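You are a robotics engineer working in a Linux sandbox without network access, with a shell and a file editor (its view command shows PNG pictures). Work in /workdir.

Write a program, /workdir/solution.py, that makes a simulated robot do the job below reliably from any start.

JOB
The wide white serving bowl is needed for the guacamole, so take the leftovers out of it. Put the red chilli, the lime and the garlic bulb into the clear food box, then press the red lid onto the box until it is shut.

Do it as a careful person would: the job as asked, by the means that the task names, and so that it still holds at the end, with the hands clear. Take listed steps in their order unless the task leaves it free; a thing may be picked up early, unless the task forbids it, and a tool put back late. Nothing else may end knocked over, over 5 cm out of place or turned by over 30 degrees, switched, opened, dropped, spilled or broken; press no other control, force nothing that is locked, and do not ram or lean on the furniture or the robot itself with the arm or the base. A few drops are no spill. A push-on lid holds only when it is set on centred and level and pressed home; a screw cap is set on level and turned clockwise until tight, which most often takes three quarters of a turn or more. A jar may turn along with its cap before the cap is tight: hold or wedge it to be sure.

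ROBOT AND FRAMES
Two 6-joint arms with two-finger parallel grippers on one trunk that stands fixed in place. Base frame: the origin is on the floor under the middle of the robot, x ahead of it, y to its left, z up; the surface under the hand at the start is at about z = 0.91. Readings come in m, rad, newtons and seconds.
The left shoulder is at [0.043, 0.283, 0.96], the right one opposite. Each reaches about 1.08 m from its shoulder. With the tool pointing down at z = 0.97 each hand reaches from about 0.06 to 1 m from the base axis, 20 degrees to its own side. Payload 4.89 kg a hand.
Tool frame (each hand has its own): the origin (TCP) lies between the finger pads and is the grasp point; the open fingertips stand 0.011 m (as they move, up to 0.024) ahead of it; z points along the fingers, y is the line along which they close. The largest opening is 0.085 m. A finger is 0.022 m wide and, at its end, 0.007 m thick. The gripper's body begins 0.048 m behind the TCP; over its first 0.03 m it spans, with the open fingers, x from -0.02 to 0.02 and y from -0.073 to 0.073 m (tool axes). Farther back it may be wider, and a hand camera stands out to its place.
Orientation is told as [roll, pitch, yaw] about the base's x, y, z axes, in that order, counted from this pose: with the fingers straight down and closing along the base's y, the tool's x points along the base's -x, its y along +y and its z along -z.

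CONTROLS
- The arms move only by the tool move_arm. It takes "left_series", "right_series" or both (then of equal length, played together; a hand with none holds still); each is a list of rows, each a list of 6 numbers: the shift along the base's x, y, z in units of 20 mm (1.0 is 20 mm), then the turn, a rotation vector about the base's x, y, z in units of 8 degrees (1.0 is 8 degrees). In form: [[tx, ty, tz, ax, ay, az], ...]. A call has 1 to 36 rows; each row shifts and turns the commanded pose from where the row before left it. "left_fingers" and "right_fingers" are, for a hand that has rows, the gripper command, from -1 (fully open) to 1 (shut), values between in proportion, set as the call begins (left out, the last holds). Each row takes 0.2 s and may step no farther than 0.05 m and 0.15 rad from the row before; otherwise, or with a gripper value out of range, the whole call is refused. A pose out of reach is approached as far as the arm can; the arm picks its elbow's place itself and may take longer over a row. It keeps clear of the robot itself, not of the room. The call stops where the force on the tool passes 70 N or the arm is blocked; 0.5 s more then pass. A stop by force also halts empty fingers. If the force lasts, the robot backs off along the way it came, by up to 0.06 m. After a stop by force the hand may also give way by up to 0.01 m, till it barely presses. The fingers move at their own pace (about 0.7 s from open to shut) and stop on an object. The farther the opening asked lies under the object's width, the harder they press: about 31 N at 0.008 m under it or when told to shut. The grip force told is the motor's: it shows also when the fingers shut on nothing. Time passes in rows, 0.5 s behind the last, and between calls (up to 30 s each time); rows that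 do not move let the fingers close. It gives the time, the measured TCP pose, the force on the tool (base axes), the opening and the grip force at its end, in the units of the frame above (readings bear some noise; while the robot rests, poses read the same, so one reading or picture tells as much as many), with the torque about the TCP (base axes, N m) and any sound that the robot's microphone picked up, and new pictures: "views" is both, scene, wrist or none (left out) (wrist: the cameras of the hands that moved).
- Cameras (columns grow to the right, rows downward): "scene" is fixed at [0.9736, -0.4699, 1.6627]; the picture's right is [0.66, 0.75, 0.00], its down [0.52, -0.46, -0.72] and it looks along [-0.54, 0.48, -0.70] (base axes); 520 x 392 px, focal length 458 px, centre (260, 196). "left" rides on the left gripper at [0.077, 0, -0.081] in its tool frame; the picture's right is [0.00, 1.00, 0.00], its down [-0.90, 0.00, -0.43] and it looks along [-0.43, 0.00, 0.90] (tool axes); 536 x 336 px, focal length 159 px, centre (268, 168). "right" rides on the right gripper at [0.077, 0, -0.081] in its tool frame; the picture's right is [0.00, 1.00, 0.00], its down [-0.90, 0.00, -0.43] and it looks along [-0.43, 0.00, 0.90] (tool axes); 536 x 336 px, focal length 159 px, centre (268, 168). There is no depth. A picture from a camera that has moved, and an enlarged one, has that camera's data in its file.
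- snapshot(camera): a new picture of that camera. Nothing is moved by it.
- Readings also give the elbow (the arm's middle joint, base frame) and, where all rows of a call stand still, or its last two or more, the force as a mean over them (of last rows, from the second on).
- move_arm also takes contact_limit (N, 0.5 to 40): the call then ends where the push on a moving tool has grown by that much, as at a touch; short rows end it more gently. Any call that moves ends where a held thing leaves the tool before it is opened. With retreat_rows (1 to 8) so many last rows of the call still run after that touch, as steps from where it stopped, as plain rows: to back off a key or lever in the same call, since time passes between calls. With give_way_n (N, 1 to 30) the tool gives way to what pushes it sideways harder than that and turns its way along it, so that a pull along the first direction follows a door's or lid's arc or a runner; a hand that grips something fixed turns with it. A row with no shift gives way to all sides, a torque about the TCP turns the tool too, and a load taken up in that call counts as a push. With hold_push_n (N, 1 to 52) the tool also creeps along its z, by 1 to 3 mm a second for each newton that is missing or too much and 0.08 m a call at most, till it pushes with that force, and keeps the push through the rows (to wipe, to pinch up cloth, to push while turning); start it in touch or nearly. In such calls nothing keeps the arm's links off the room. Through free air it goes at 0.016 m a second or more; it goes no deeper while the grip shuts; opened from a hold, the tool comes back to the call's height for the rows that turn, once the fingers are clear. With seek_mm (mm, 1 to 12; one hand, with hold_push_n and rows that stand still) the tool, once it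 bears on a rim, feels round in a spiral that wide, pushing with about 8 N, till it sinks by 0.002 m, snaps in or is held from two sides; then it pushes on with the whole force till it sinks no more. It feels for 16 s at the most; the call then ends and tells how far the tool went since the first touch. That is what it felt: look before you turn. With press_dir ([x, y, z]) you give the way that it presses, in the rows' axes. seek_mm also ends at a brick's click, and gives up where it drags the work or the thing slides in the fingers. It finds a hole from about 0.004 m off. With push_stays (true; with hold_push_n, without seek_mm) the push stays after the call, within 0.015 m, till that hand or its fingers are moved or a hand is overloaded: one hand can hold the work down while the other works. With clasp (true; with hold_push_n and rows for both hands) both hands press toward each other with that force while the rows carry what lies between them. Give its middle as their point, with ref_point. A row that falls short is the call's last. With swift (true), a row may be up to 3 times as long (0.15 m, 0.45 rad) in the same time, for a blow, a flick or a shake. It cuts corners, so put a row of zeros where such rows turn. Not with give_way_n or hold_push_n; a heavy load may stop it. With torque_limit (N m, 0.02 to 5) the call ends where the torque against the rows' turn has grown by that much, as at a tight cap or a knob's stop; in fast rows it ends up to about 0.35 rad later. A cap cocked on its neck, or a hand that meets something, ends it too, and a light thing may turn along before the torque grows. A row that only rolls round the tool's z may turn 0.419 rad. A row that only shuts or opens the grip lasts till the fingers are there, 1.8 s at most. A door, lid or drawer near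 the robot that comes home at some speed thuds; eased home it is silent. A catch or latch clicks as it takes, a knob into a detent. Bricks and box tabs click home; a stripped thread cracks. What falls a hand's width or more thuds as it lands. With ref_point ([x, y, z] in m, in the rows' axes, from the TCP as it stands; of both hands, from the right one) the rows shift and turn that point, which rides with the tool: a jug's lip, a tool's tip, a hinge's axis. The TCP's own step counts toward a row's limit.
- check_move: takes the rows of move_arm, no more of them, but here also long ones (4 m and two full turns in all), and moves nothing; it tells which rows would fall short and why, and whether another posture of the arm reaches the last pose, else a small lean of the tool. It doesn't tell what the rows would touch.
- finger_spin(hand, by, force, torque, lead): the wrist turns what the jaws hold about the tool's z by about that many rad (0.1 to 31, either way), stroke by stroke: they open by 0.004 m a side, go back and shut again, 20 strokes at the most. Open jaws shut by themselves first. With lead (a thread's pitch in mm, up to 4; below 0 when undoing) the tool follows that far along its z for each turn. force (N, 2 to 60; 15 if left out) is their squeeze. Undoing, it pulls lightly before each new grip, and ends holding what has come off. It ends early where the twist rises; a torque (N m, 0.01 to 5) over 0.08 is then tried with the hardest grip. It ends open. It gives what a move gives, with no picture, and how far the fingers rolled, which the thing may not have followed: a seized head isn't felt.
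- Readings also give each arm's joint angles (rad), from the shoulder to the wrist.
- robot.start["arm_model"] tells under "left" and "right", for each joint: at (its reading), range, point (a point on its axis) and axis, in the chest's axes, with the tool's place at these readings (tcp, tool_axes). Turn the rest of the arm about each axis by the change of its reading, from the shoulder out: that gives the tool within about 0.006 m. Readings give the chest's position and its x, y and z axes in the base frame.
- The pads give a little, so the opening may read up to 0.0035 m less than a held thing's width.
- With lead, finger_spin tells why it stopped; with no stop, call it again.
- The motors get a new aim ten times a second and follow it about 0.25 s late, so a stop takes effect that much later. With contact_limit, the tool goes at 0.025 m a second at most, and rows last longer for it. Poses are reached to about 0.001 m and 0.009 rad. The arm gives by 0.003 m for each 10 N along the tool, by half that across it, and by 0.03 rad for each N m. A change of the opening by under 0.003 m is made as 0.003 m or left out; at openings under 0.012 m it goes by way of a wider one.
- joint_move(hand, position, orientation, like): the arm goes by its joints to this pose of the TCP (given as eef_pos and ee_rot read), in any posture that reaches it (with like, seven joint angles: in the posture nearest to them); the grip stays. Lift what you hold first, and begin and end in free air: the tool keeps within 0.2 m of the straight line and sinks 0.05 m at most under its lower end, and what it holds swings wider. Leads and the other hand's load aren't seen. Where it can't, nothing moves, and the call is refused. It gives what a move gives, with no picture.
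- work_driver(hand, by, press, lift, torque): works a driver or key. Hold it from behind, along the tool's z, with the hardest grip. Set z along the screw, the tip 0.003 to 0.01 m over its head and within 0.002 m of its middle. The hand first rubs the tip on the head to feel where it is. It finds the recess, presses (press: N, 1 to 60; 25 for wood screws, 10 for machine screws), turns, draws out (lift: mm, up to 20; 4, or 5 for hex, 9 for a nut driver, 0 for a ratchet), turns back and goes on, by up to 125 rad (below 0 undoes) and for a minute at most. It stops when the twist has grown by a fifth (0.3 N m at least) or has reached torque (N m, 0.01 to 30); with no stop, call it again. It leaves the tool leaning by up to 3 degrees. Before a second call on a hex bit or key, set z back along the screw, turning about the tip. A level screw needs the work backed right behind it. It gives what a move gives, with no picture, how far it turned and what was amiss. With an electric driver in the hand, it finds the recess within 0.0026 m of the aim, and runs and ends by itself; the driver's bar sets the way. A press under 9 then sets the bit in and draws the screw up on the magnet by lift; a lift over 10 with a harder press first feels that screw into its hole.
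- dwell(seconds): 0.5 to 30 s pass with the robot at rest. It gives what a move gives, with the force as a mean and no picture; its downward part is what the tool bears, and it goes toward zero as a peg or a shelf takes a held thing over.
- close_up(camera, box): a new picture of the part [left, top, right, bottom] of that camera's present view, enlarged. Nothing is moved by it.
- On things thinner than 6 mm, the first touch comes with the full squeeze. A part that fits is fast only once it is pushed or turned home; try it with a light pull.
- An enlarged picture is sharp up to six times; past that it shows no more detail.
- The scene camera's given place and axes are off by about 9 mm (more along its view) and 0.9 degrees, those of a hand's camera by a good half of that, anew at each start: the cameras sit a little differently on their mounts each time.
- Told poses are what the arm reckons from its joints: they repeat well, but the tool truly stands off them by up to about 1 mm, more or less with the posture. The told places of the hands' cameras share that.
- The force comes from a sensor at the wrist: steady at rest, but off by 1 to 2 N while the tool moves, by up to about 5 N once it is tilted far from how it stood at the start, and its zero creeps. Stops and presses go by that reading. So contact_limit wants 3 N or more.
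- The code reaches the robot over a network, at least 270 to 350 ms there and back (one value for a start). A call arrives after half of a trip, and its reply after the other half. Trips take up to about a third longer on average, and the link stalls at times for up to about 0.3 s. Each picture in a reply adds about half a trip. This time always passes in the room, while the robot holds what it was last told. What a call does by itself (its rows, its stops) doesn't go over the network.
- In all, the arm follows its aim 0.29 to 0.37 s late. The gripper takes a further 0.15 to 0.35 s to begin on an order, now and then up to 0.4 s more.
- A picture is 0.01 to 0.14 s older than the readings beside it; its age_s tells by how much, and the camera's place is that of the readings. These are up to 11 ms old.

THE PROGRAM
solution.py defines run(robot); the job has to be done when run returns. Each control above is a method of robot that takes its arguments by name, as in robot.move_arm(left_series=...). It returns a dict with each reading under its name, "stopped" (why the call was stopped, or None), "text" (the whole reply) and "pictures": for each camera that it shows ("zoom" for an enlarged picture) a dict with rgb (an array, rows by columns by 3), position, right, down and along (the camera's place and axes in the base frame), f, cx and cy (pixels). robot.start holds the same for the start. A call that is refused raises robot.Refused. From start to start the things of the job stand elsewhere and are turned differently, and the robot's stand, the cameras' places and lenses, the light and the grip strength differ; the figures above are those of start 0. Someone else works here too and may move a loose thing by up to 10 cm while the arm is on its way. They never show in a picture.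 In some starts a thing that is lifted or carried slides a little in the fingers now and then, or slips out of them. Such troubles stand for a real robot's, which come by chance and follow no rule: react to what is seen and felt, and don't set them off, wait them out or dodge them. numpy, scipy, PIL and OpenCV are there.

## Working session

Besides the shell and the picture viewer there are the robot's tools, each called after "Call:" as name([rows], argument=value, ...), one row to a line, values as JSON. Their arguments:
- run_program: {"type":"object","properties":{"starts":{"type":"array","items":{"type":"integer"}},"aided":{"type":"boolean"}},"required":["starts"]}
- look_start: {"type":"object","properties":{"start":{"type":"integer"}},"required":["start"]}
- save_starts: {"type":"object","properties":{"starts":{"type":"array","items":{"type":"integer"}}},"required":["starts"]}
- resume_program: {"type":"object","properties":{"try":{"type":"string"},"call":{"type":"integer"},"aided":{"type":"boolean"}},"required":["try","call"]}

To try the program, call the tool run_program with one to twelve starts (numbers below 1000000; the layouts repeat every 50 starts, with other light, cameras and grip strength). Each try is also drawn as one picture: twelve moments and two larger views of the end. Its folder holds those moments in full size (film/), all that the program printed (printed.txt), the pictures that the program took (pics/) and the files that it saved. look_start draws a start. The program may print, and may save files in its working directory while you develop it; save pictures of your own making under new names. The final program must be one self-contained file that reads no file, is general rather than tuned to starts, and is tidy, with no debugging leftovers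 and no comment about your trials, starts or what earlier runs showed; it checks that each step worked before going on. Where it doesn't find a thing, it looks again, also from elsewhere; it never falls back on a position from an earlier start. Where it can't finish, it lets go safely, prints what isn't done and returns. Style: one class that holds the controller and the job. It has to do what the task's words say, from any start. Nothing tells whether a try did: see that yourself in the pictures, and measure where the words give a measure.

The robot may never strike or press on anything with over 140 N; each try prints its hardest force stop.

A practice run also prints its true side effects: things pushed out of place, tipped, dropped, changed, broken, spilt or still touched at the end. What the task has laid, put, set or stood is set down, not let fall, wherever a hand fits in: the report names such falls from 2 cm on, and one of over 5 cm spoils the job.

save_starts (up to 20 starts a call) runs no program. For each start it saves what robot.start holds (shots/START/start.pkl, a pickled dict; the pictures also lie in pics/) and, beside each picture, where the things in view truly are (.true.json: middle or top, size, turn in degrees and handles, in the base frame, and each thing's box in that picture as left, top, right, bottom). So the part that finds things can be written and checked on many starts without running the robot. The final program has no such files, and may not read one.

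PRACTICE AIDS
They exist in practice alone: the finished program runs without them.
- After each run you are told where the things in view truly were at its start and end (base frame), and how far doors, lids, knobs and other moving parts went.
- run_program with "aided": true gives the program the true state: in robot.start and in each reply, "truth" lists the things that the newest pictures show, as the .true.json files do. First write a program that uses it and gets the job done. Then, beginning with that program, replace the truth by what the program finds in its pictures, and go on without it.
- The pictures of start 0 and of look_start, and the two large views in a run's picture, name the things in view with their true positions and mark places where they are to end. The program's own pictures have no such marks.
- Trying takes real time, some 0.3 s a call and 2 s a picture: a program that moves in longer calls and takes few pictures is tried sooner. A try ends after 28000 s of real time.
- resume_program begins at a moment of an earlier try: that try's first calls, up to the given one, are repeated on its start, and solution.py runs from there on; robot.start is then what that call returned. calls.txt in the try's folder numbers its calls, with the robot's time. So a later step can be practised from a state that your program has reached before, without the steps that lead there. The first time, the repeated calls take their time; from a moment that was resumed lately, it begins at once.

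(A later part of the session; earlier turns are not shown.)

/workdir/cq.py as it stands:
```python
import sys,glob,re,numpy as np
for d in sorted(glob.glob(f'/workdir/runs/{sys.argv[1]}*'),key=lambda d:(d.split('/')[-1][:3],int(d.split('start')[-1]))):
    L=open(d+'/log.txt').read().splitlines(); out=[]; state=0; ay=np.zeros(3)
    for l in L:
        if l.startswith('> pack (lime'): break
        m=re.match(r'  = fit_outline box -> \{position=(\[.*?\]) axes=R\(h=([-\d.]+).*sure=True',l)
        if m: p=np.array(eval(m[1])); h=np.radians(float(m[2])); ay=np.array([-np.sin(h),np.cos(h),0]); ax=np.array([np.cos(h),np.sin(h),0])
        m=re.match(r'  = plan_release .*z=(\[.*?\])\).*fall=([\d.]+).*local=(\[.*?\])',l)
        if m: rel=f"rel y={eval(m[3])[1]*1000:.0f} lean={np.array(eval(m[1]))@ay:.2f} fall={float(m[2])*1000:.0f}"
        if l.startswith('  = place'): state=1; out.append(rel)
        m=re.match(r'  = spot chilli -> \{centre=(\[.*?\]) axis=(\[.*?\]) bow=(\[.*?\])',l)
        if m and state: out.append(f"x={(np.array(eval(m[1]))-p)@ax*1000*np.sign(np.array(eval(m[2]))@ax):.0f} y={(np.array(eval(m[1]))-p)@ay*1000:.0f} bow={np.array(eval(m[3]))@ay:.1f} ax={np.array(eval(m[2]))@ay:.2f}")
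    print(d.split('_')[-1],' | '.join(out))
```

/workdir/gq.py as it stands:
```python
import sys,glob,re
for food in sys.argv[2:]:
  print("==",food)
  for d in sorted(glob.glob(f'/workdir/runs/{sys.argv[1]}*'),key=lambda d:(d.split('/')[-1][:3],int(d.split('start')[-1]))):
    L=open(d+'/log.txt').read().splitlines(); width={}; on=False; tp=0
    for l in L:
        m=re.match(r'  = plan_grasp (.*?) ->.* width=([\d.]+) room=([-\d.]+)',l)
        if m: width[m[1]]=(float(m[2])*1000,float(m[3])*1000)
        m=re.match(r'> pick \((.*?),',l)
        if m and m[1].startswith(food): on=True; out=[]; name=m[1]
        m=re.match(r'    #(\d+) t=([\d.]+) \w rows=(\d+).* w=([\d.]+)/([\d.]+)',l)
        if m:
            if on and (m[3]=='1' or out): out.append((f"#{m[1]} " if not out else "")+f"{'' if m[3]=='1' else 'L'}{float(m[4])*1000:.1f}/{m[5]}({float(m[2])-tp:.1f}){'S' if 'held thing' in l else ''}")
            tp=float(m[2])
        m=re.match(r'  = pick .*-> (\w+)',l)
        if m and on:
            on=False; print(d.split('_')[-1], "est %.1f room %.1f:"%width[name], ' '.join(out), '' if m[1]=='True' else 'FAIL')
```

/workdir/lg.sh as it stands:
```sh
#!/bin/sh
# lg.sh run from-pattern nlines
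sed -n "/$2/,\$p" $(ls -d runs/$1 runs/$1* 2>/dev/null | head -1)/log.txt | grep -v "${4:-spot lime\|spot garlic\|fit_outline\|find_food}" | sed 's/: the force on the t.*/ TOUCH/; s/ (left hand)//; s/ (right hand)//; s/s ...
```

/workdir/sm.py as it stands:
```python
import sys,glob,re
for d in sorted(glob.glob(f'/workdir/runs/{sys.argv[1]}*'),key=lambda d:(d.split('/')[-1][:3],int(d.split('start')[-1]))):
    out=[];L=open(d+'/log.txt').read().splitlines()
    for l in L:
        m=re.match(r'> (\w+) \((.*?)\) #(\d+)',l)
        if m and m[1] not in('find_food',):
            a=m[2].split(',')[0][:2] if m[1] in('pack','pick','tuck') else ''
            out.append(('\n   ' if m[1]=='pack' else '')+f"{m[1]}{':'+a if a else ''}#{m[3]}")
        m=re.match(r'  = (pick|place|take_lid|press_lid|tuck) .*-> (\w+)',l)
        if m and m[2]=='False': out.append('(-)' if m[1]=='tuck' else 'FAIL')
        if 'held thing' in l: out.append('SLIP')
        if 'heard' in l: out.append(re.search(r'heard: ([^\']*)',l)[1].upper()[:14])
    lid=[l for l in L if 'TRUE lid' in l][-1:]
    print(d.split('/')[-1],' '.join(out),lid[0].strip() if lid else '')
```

```bash
cd /workdir && python3 sm.py 056; python3 gq.py 056 chilli lime; python3 cq.py 056
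```

```text
056_start0 
   pack:ch#9 set_aside#12 pick:ga#12 pick:ch#28 place#36 tuck:ch#49 
   pack:li#57 pick:li#60 place#68 tuck:li#81 tuck:li#89 (-) 
   pack:ga#89 pick:ga#92 place#100 take_lid#116 lay_lid#122 nudge_lid#130 nudge_lid#137 nudge_lid#144 nudge_lid#151 press_lid#158 SNAP POP TRUE lid ([0.645, -0.106, 0.971], -88.0, 0)
056_start1 
   pack:ch#9 set_aside#13 pick:ga#13 pick:ch#28 SLIP FAIL pick:ch#41 SLIP place#52 tuck:ch#65 tuck:ch#73 tuck:ch#81 
   pack:li#89 pick:li#92 place#100 tuck:li#113 (-) 
   pack:ga#113 pick:ga#116 place#124 take_lid#140 lay_lid#146 nudge_lid#153 press_lid#160 SNAP TRUE lid ([0.708, -0.121, 0.969], -126.0, 0)
056_start8 
   pack:ch#9 set_aside#13 pick:ga#13 pick:ch#28 place#36 tuck:ch#49 tuck:ch#57 (-) 
   pack:li#57 pick:li#60 place#68 tuck:li#81 
   pack:ga#89 pick:ga#92 place#100 take_lid#116 lay_lid#122 press_lid#130 SNAP TRUE lid ([0.488, -0.097, 0.969], 7.0, 0)
056_start10 
   pack:ch#9 set_aside#12 pick:ga#12 pick:ch#28 place#36 tuck:ch#49 
   pack:li#57 pick:li#60 place#68 tuck:li#81 (-) 
   pack:ga#81 pick:ga#84 place#92 take_lid#108 lay_lid#114 nudge_lid#122 press_lid#129 SNAP TRUE lid ([0.506, -0.017, 0.969], -30.0, 0)
056_start11 
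   pack:ch#9 set_aside#12 pick:ga#12 pick:ch#28 place#36 tuck:ch#49 
   pack:li#57 pick:li#60 place#68 tuck:li#81 (-) 
   pack:ga#81 pick:ga#84 place#92 take_lid#108 lay_lid#114 nudge_lid#121 press_lid#128 SNAP TRUE lid ([0.562, 0.023, 0.969], -96.0, 0)
056_start12 
   pack:ch#9 set_aside#12 pick:ga#12 set_aside#28 pick:li#28 pick:ch#43 FAIL set_aside#50 pick:li#50 set_aside#65 pick:li#65 pick:ch#80 FAIL set_aside#87 pick:li#87 pick:ch#102 place#110 tuck:ch#123 
   pack:li#131 pick:li#134 place#142 tuck:li#155 (-) 
   pack:ga#155 pick:ga#158 place#166 take_lid#182 lay_lid#188 SLIP take_lid#191 FAIL take_lid#201 lay_lid#207 nudge_lid#215 nudge_lid#222 press_lid#229 SNAP TRUE lid ([0.541, -0.102, 0.969], -79.0, 0)
056_start13 
   pack:ch#9 set_aside#12 pick:ga#12 SLIP FAIL set_aside#25 pick:ga#25 FAIL pick:ch#30 FAIL set_aside#37 pick:ga#37 FAIL set_aside#42 pick:ga#42 FAIL pick:ch#47 FAIL set_aside#54 pick:ga#54 pick:ch#70 place#78 tuck:ch#91 
   pack:li#99 pick:li#102 place#110 tuck:li#123 (-) 
   pack:ga#123 pick:ga#126 place#134 take_lid#150 lay_lid#157 nudge_lid#165 nudge_lid#172 nudge_lid#179 nudge_lid#186 take_lid#193 lay_lid#199 nudge_lid#211 nudge_lid#218 nudge_lid#225 take_lid#232 lay_lid#238 nudge_lid#251 press_lid#258 SNAP TRUE lid ([0.432, 0.134, 0.969], -84.0, 0)
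056_start15 
   pack:ch#9 set_aside#13 pick:ga#13 SLIP set_aside#25 pick:ga#25 pick:ch#40 place#48 tuck:ch#61 tuck:ch#69 (-) 
   pack:li#69 pick:li#72 place#80 tuck:li#93 
   pack:ga#101 pick:ga#104 place#112 take_lid#128 lay_lid#134 nudge_lid#150 nudge_lid#152 nudge_lid#154 nudge_lid#156 press_lid#158 SNAP TRUE lid ([0.747, -0.069, 0.969], -81.0, 0)
056_start21 
   pack:ch#9 set_aside#13 pick:ga#13 pick:ch#28 place#37 tuck:ch#51 
   pack:li#61 pick:li#64 place#73 tuck:li#87 tuck:li#97 (-) 
   pack:ga#97 pick:ga#100 place#108 take_lid#124 lay_lid#130 nudge_lid#138 nudge_lid#145 nudge_lid#152 take_lid#159 lay_lid#165 nudge_lid#175 nudge_lid#182 nudge_lid#189 take_lid#196 lay_lid#202 nudge_lid#211 nudge_lid#218 nudge_lid#225 take_lid#232 lay_lid#238 SLIP take_lid#241 lay_lid#247 nudge_lid#255 nudge_lid#262 nudge_lid#269 take_lid#276 FAIL take_lid#286 FAIL take_lid#296 lay_lid#302 nudge_lid#309 nudge_lid#316 nudge_lid#323 nudge_lid#330 take_lid#337 lay_lid#343 nudge_lid#353 nudge_lid#360 nudge_lid#367 nudge_lid#374 take_lid#381 lay_lid#387 nudge_lid#397 nudge_lid#404 nudge_lid#411 nudge_lid#418 press_lid#425 SNAP TRUE lid ([0.723, -0.136, 0.969], -172.0, 0)
056_start40 
   pack:ch#9 set_aside#12 pick:ga#12 set_aside#28 pick:li#28 pick:ch#43 FAIL set_aside#50 pick:li#50 pick:ch#65 place#73 tuck:ch#86 
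   pack:li#94 pick:li#97 place#105 tuck:li#118 tuck:li#126 (-) 
   pack:ga#126 pick:ga#129 place#137 take_lid#153 lay_lid#159 press_lid#166 SNAP TRUE lid ([0.458, 0.135, 0.969], -91.0, 0)
056_start42 
   pack:ch#9 set_aside#12 pick:ga#12 pick:ch#28 place#36 tuck:ch#49 tuck:ch#57 (-) 
   pack:li#57 pick:li#60 place#68 tuck:li#81 
   pack:ga#89 pick:ga#92 place#100 take_lid#116 lay_lid#122 press_lid#130 SNAP TRUE lid ([0.639, 0.016, 0.969], -152.0, 0)
056_start45 
   pack:ch#9 set_aside#13 pick:ga#13 pick:ch#28 place#36 tuck:ch#49 
   pack:li#59 pick:li#62 place#70 tuck:li#83 tuck:li#93 (-) 
   pack:ga#93 pick:ga#96 place#104 take_lid#120 lay_lid#126 press_lid#134 SNAP TRUE lid ([0.766, -0.102, 0.969], -89.0, 0)
== chilli
start0 est 17.0 room 5.3: #33 19.6/0.0(1.7) 19.6/0.0(1.2) 16.4/7.8(1.6) L16.4/7.4(2.8) 
start1 est 17.0 room 4.7: #33 20.3/0.0(1.6) 20.3/0.2(1.1) 14.5/6.1(2.2) L13.3/0.1(2.4)S 33.1/0.1(1.6) 33.1/0.0(1.2) FAIL
start1 est 17.0 room 4.5: #46 20.3/0.1(1.6) 20.3/0.0(1.1) 12.8/0.0(2.5)S 12.8/0.0(1.2) 11.6/4.6(1.8) 11.6/4.5(1.2) L11.3/4.0(2.8) 
start8 est 17.0 room 5.3: #33 20.0/0.1(1.6) 20.0/0.0(1.2) 16.4/9.7(1.8) L16.4/9.5(2.9) 
start10 est 17.0 room 5.0: #33 20.0/0.4(1.6) 20.0/0.0(1.2) 16.4/9.6(1.7) L15.6/6.2(2.8) 
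start11 est 17.0 room 5.0: #33 19.6/0.1(1.7) 19.6/0.1(1.2) 16.4/9.5(1.6) L14.0/2.3(2.9) 
start12 est 17.0 room -14.8:  FAIL
start12 est 17.0 room -9.3:  FAIL
start12 est 17.0 room 4.3: #107 20.0/0.1(1.5) 20.0/0.0(1.2) 16.4/13.2(1.5) L15.6/9.7(2.8) 
start13 est 17.0 room -13.2:  FAIL
start13 est 17.0 room -9.0:  FAIL
start13 est 17.0 room 5.1: #75 20.4/0.1(1.5) 20.4/0.1(1.2) 15.9/11.1(1.5) L15.6/9.3(2.7) 
start15 est 17.0 room 5.4: #45 20.3/0.2(1.5) 20.3/0.0(1.1) 16.4/11.5(1.3) L16.4/11.5(2.7) 
start21 est 17.0 room 2.9: #34 20.3/0.0(1.5) 20.3/0.1(1.2) 16.0/8.9(1.8) L15.7/6.5(2.8) 
start40 est 17.0 room -12.7:  FAIL
start40 est 17.0 room 3.5: #70 19.6/0.2(1.5) 19.6/0.0(1.1) 16.1/8.3(1.5) L15.2/6.4(2.7) 
start42 est 17.0 room 3.6: #33 19.6/0.0(1.5) 19.6/0.1(1.1) 16.8/8.7(1.6) L16.4/8.2(2.7) 
start45 est 17.0 room 4.9: #33 19.6/0.0(1.6) 19.6/0.1(1.2) 15.9/13.3(1.7) L15.5/12.7(3.0) 
== lime
start0 est 48.4 room 7.8: #65 50.0/0.1(1.6) 50.0/0.1(1.2) 45.2/11.5(2.2) L45.2/11.2(2.9) 
start1 est 48.5 room 6.3: #97 50.8/0.0(1.6) 50.8/0.0(1.1) 45.5/16.2(2.4) L45.5/16.6(2.7) 
start8 est 48.5 room 4.7: #65 50.8/0.0(1.6) 50.8/0.1(1.2) 45.2/12.6(2.3) L45.2/12.4(2.8) 
start10 est 48.4 room 7.5: #65 50.8/0.1(1.6) 50.8/0.1(1.3) 44.8/11.2(1.6) L44.8/10.5(2.8) 
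start11 est 48.5 room 8.3: #65 50.0/0.0(1.6) 50.0/0.1(1.3) 46.1/16.8(1.8) L46.1/16.3(2.8) 
start12 est 48.5 room 9.9: #33 50.4/0.0(1.7) 50.4/0.0(1.2) 46.0/18.0(2.2) L46.0/17.5(2.7) 
start12 est 48.0 room 6.2: #55 50.0/0.0(1.5) 50.0/0.1(1.2) 44.8/17.7(2.4) L44.8/18.0(2.7) 
start12 est 48.5 room 9.2: #70 50.4/0.2(1.6) 50.4/0.1(1.1) 45.6/17.8(2.4) L45.6/17.8(2.8) 
start12 est 48.5 room 5.1: #92 50.4/0.0(1.6) 50.4/0.0(1.1) 46.0/21.1(2.3) L46.0/21.1(2.9) 
start12 est 48.0 room 7.6: #139 50.0/0.0(1.6) 50.0/0.1(1.1) 44.8/14.7(2.4) L44.4/14.5(2.7) 
start13 est 48.0 room 6.9: #107 50.1/0.0(2.2) 50.1/0.0(1.1) 44.7/21.3(1.4) L44.7/21.2(2.8) 
start15 est 48.0 room 8.2: #77 50.0/0.0(1.5) 50.0/0.1(1.1) 44.8/15.9(2.1) L44.8/16.5(2.7) 
start21 est 48.4 room 6.0: #70 50.9/0.1(1.9) 50.9/0.1(1.2) 44.8/11.3(2.1) L44.8/12.0(2.8) 
start40 est 48.5 room 10.6: #33 50.8/0.0(1.5) 50.8/0.0(1.2) 46.0/17.6(2.1) L46.0/17.7(2.7) 
start40 est 48.0 room 6.1: #55 49.9/0.1(1.7) 49.9/0.0(1.1) 44.9/14.0(2.1) L44.9/14.1(2.7) 
start40 est 50.4 room 6.0: #102 52.8/0.1(1.8) 52.8/0.1(1.1) 48.4/18.4(1.6) L48.0/18.4(2.7) 
start42 est 48.5 room 9.4: #65 50.4/0.0(1.5) 50.4/0.0(1.1) 46.4/11.5(1.6) L46.4/11.2(2.7) 
start45 est 48.0 room 6.8: #67 50.7/0.0(1.7) 50.7/0.0(1.2) 44.8/18.7(2.3) L44.8/18.3(2.8) 
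start0 rel y=0 lean=0.00 fall=16 | x=10 y=5 bow=-0.9 ax=-0.00 | x=11 y=17 bow=-0.9 ax=-0.07
start1 rel y=0 lean=0.00 fall=18 | x=2 y=0 bow=-0.4 ax=-0.19 | x=2 y=0 bow=-0.4 ax=-0.19 | x=2 y=0 bow=-0.4 ax=-0.19 | x=2 y=0 bow=-0.4 ax=-0.19
start8 rel y=0 lean=0.00 fall=16 | x=7 y=-11 bow=-0.4 ax=-0.09 | x=8 y=-25 bow=-0.5 ax=0.09
start10 rel y=0 lean=0.00 fall=16 | x=2 y=-5 bow=0.9 ax=0.01 | x=4 y=-18 bow=0.9 ax=-0.07
start11 rel y=0 lean=0.00 fall=16 | x=7 y=5 bow=-0.9 ax=-0.07 | x=9 y=17 bow=-0.9 ax=-0.03
start12 rel y=2 lean=-0.00 fall=12 | x=3 y=5 bow=-0.9 ax=0.08 | x=5 y=17 bow=-0.9 ax=0.05
start13 rel y=2 lean=-0.00 fall=7 | x=9 y=4 bow=-0.9 ax=0.04 | x=7 y=17 bow=-0.9 ax=-0.01
start15 rel y=-2 lean=0.00 fall=17 | x=-3 y=8 bow=0.4 ax=0.09 | x=-3 y=20 bow=0.3 ax=0.07
start21 rel y=0 lean=0.00 fall=16 | x=5 y=3 bow=-0.9 ax=0.01 | x=5 y=17 bow=-0.9 ax=0.03
start40 rel y=0 lean=0.00 fall=18 | x=2 y=7 bow=-0.9 ax=-0.01 | x=3 y=17 bow=-0.9 ax=0.10
start42 rel y=0 lean=0.00 fall=17 | x=6 y=-8 bow=-0.4 ax=-0.13 | x=5 y=-20 bow=-0.3 ax=-0.03
start45 rel y=0 lean=0.00 fall=3 | x=7 y=3 bow=-1.0 ax=-0.01 | x=10 y=16 bow=-0.9 ax=0.02
```

```bash
cd /workdir && for s in 12 40; do echo "=== $s"; ./lg.sh 056_start$s "> set_aside" 95 "fit_outline|THING|find_food" | grep -v "^#" | cut -c1-175 | head -48; done
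```

```text
=== 12
> set_aside (chilli,left) #12
= plan_grasp lime -> {score=-0.0135 position=[0.7166, 0.2745, 0.9518] axes=R(h=-94.6,z=[0.0, 0.0, -1.0]) opening=0.0795 width=0.0555 room=0.0003}
= plan_grasp garlic bulb -> {score=-0.0083 position=[0.6886, 0.2304, 0.962] axes=R(h=-149.8,z=[-0.0, 0.14, -0.99]) opening=0.0760 width=0.0520 room=0.0050}
> pick (garlic bulb,left) #12
= spot garlic bulb -> {centre=[0.6869, 0.2307, 0.9529] axis=[-0.1132, 0.9936, 0.0] bow=[-0.0, -0.0, 0.0] error=0.0019}
TRUE chilli ([0.741, 0.254, 0.928], -111.0, 5)
TRUE lime ([0.713, 0.276, 0.942], -34.0, 6)
TRUE garlic bulb ([0.695, 0.234, 0.948], -42.0, 41)
TRUE chilli ([0.738, 0.251, 0.931], -114.0, 6)
TRUE lime ([0.708, 0.269, 0.941], -33.0, 30)
TRUE garlic bulb ([0.694, 0.22, 1.047], -42.0, 41)
= pick garlic bulb -> True
TRUE garlic bulb ([0.764, 0.299, 1.047], 169.0, 41)
TRUE chilli ([0.738, 0.251, 0.931], -115.0, 9)
TRUE garlic bulb ([0.77, 0.287, 0.958], 169.0, 41)
TRUE chilli ([0.738, 0.25, 0.931], -115.0, 9)
TRUE garlic bulb ([0.777, 0.284, 0.952], 162.0, 31)
= set_aside chilli -> None
> find_food (chilli,bowl) #24
= fit_outline bowl -> {position=[0.7395, 0.2496, 1.0095] axes=R(h=-0.4,z=[0.0, 0.0, 1.0]) share=1.0000 sure=True}
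= spot chilli -> {centre=[0.7349, 0.2468, 0.9263] axis=[-0.4394, -0.8983, -0.0014] bow=[0.2811, -0.1329, 0.0] error=0.0005}
= spot lime -> {centre=[0.7098, 0.2682, 0.9412] axis=[0.753, -0.658, -0.0032] bow=[0.0, 0.0, -0.0] error=0.0004}
= spot garlic bulb -> {centre=[0.7793, 0.2879, 0.9512] axis=[0.1558, -0.9878, 0.0] bow=[0.0, 0.0, -0.0] error=0.0008}
= find_food chilli -> None
= plan_grasp chilli -> {score=-0.0027 position=[0.724, 0.2232, 0.9447] axes=R(h=-116.1,z=[0.0, 0.0, -1.0]) opening=0.0330 width=0.0170 room=0.0005}
> set_aside (chilli,left) #28
= plan_grasp lime -> {score=-0.0068 position=[0.7098, 0.2682, 0.9537] axes=R(h=153.8,z=[0.0, 0.0, -1.0]) opening=0.0725 width=0.0485 room=0.0099}
= plan_grasp garlic bulb -> {score=-0.0083 position=[0.7783, 0.2865, 0.9631] axes=R(h=-141.2,z=[0.08, 0.11, -0.99]) opening=0.0760 width=0.0520 room=0.0061}
> pick (lime,left) #28
= spot lime -> {centre=[0.7087, 0.2687, 0.9412] axis=[-0.741, 0.6713, -0.0158] bow=[-0.0, -0.0, 0.0] error=0.0006}
TRUE chilli ([0.738, 0.25, 0.931], -115.0, 10)
TRUE lime ([0.708, 0.268, 0.941], -33.0, 30)
TRUE garlic bulb ([0.777, 0.284, 0.952], 163.0, 31)
TRUE chilli ([0.738, 0.25, 0.931], -115.0, 9)
TRUE lime ([0.707, 0.268, 1.04], -33.0, 30)
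= pick lime -> True
TRUE lime ([0.762, 0.223, 1.04], 127.0, 30)
TRUE chilli ([0.737, 0.251, 0.931], -117.0, 12)
TRUE lime ([0.763, 0.222, 0.941], 127.0, 30)
TRUE chilli ([0.736, 0.251, 0.931], -117.0, 11)
TRUE lime ([0.762, 0.222, 0.941], 127.0, 30)
= set_aside chilli -> None
> find_food (chilli,bowl) #40
THING steel measuring spoon [0.895, 0.62, 0.919] [0.125, 0.03, 0.019] [0.91, 0.929]
= fit_outline bowl -> {position=[0.74, 0.2495, 1.0095] axes=R(h=-0.4,z=[0.0, 0.0, 1.0]) share=0.9840 sure=True}
= spot chilli -> {centre=[0.7336, 0.2493, 0.9264] axis=[-0.4768, -0.879, 0.0033] bow=[0.2605, -0.137, 0.0] error=0.0004}
= spot lime -> {centre=[0.7604, 0.2221, 0.9413] axis=[0.4995, -0.8663, 0.0018] bow=[0.0, 0.0, -0.0] error=0.0005}
= spot garlic bulb -> {centre=[0.7794, 0.2866, 0.9506] axis=[-0.0374, -0.9993, 0.0] bow=[0.0, -0.0, 0.0] error=0.0007}
=== 40
> set_aside (chilli,left) #12
= plan_grasp lime -> {score=-0.0132 position=[0.6675, 0.2237, 0.9519] axes=R(h=86.3,z=[0.0, 0.0, -1.0]) opening=0.0795 width=0.0555 room=0.0007}
= plan_grasp garlic bulb -> {score=-0.0083 position=[0.639, 0.1797, 0.9623] axes=R(h=-151.1,z=[0.0, 0.14, -0.99]) opening=0.0760 width=0.0520 room=0.0055}
> pick (garlic bulb,left) #12
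= spot garlic bulb -> {centre=[0.6361, 0.1797, 0.9537] axis=[0.0254, -0.9997, 0.0] bow=[0.0, 0.0, -0.0] error=0.0018}
TRUE chilli ([0.691, 0.204, 0.928], -111.0, 5)
TRUE lime ([0.662, 0.226, 0.942], -33.0, 8)
TRUE chilli ([0.689, 0.201, 0.93], -114.0, 7)
TRUE lime ([0.658, 0.217, 0.941], -33.0, 30)
TRUE garlic bulb ([0.645, 0.17, 1.048], -41.0, 41)
= pick garlic bulb -> True
TRUE garlic bulb ([0.715, 0.25, 1.047], 168.0, 42)
TRUE chilli ([0.689, 0.201, 0.93], -114.0, 9)
TRUE garlic bulb ([0.721, 0.238, 0.956], 169.0, 41)
TRUE chilli ([0.689, 0.2, 0.931], -114.0, 10)
TRUE garlic bulb ([0.727, 0.238, 0.953], 168.0, 33)
= set_aside chilli -> None
> find_food (chilli,bowl) #25
= fit_outline bowl -> {position=[0.6893, 0.1982, 1.0095] axes=R(h=24.1,z=[0.0, 0.0, 1.0]) share=0.9474 sure=True}
= spot chilli -> {centre=[0.6849, 0.1942, 0.9263] axis=[-0.4323, -0.9017, -0.0031] bow=[0.2349, -0.1079, 0.0] error=0.0005}
= spot lime -> {centre=[0.6595, 0.2152, 0.9408] axis=[0.7599, -0.65, -0.0033] bow=[0.0, 0.0, -0.0] error=0.0006}
= spot garlic bulb -> {centre=[0.7282, 0.2395, 0.9528] axis=[-0.2685, 0.9633, 0.0] bow=[-0.0, -0.0, 0.0] error=0.0008}
= find_food chilli -> None
= plan_grasp chilli -> {score=-0.0029 position=[0.6741, 0.1705, 0.9446] axes=R(h=-115.6,z=[0.0, 0.0, -1.0]) opening=0.0330 width=0.0170 room=0.0003}
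> set_aside (chilli,left) #28
= plan_grasp lime -> {score=-0.0067 position=[0.6595, 0.2152, 0.9534] axes=R(h=154.5,z=[0.0, 0.0, -1.0]) opening=0.0725 width=0.0485 room=0.0106}
= plan_grasp garlic bulb -> {score=-0.0078 position=[0.7282, 0.2395, 0.9648] axes=R(h=-134.4,z=[0.0, 0.0, -1.0]) opening=0.0760 width=0.0520 room=0.0059}
> pick (lime,left) #28
= spot lime -> {centre=[0.6593, 0.2156, 0.941] axis=[0.7458, -0.666, 0.0138] bow=[0.0, 0.0, -0.0] error=0.0007}
TRUE garlic bulb ([0.727, 0.237, 0.953], 168.0, 32)
TRUE chilli ([0.688, 0.2, 0.931], -114.0, 10)
TRUE lime ([0.658, 0.216, 1.04], -33.0, 30)
= pick lime -> True
TRUE lime ([0.713, 0.172, 1.041], 127.0, 30)
TRUE chilli ([0.687, 0.2, 0.931], -116.0, 15)
TRUE lime ([0.713, 0.172, 0.941], 127.0, 30)
= set_aside chilli -> None
> find_food (chilli,bowl) #40
= fit_outline bowl -> {position=[0.6898, 0.1986, 1.0095] axes=R(h=24.1,z=[0.0, 0.0, 1.0]) share=0.9683 sure=True}
= spot chilli -> {centre=[0.683, 0.1944, 0.9262] axis=[-0.4798, -0.8774, 0.0082] bow=[0.2731, -0.1426, 0.0] error=0.0005}
= spot lime -> {centre=[0.7109, 0.1706, 0.9415] axis=[-0.525, 0.8511, -0.0009] bow=[-0.0, -0.0, 0.0] error=0.0004}
= spot garlic bulb -> {centre=[0.7285, 0.2386, 0.9521] axis=[-0.0508, -0.9987, 0.0] bow=[0.0, -0.0, 0.0] error=0.0007}
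= find_food chilli -> None
= plan_grasp chilli -> {score=-0.0165 position=[0.6711, 0.1713, 0.9448] axes=R(h=-118.7,z=[0.0, 0.0, -1.0]) opening=0.0270 width=0.0170 room=-0.0127}
> pick (chilli,left) #43
= spot chilli -> {centre=[0.686, 0.1975, 0.9265] axis=[-0.4778, -0.8785, 0.0014] bow=[0.3065, -0.1555, 0.0] error=0.0013}
TRUE chilli ([0.687, 0.2, 0.931], -117.0, 16)
= pick chilli -> False
```

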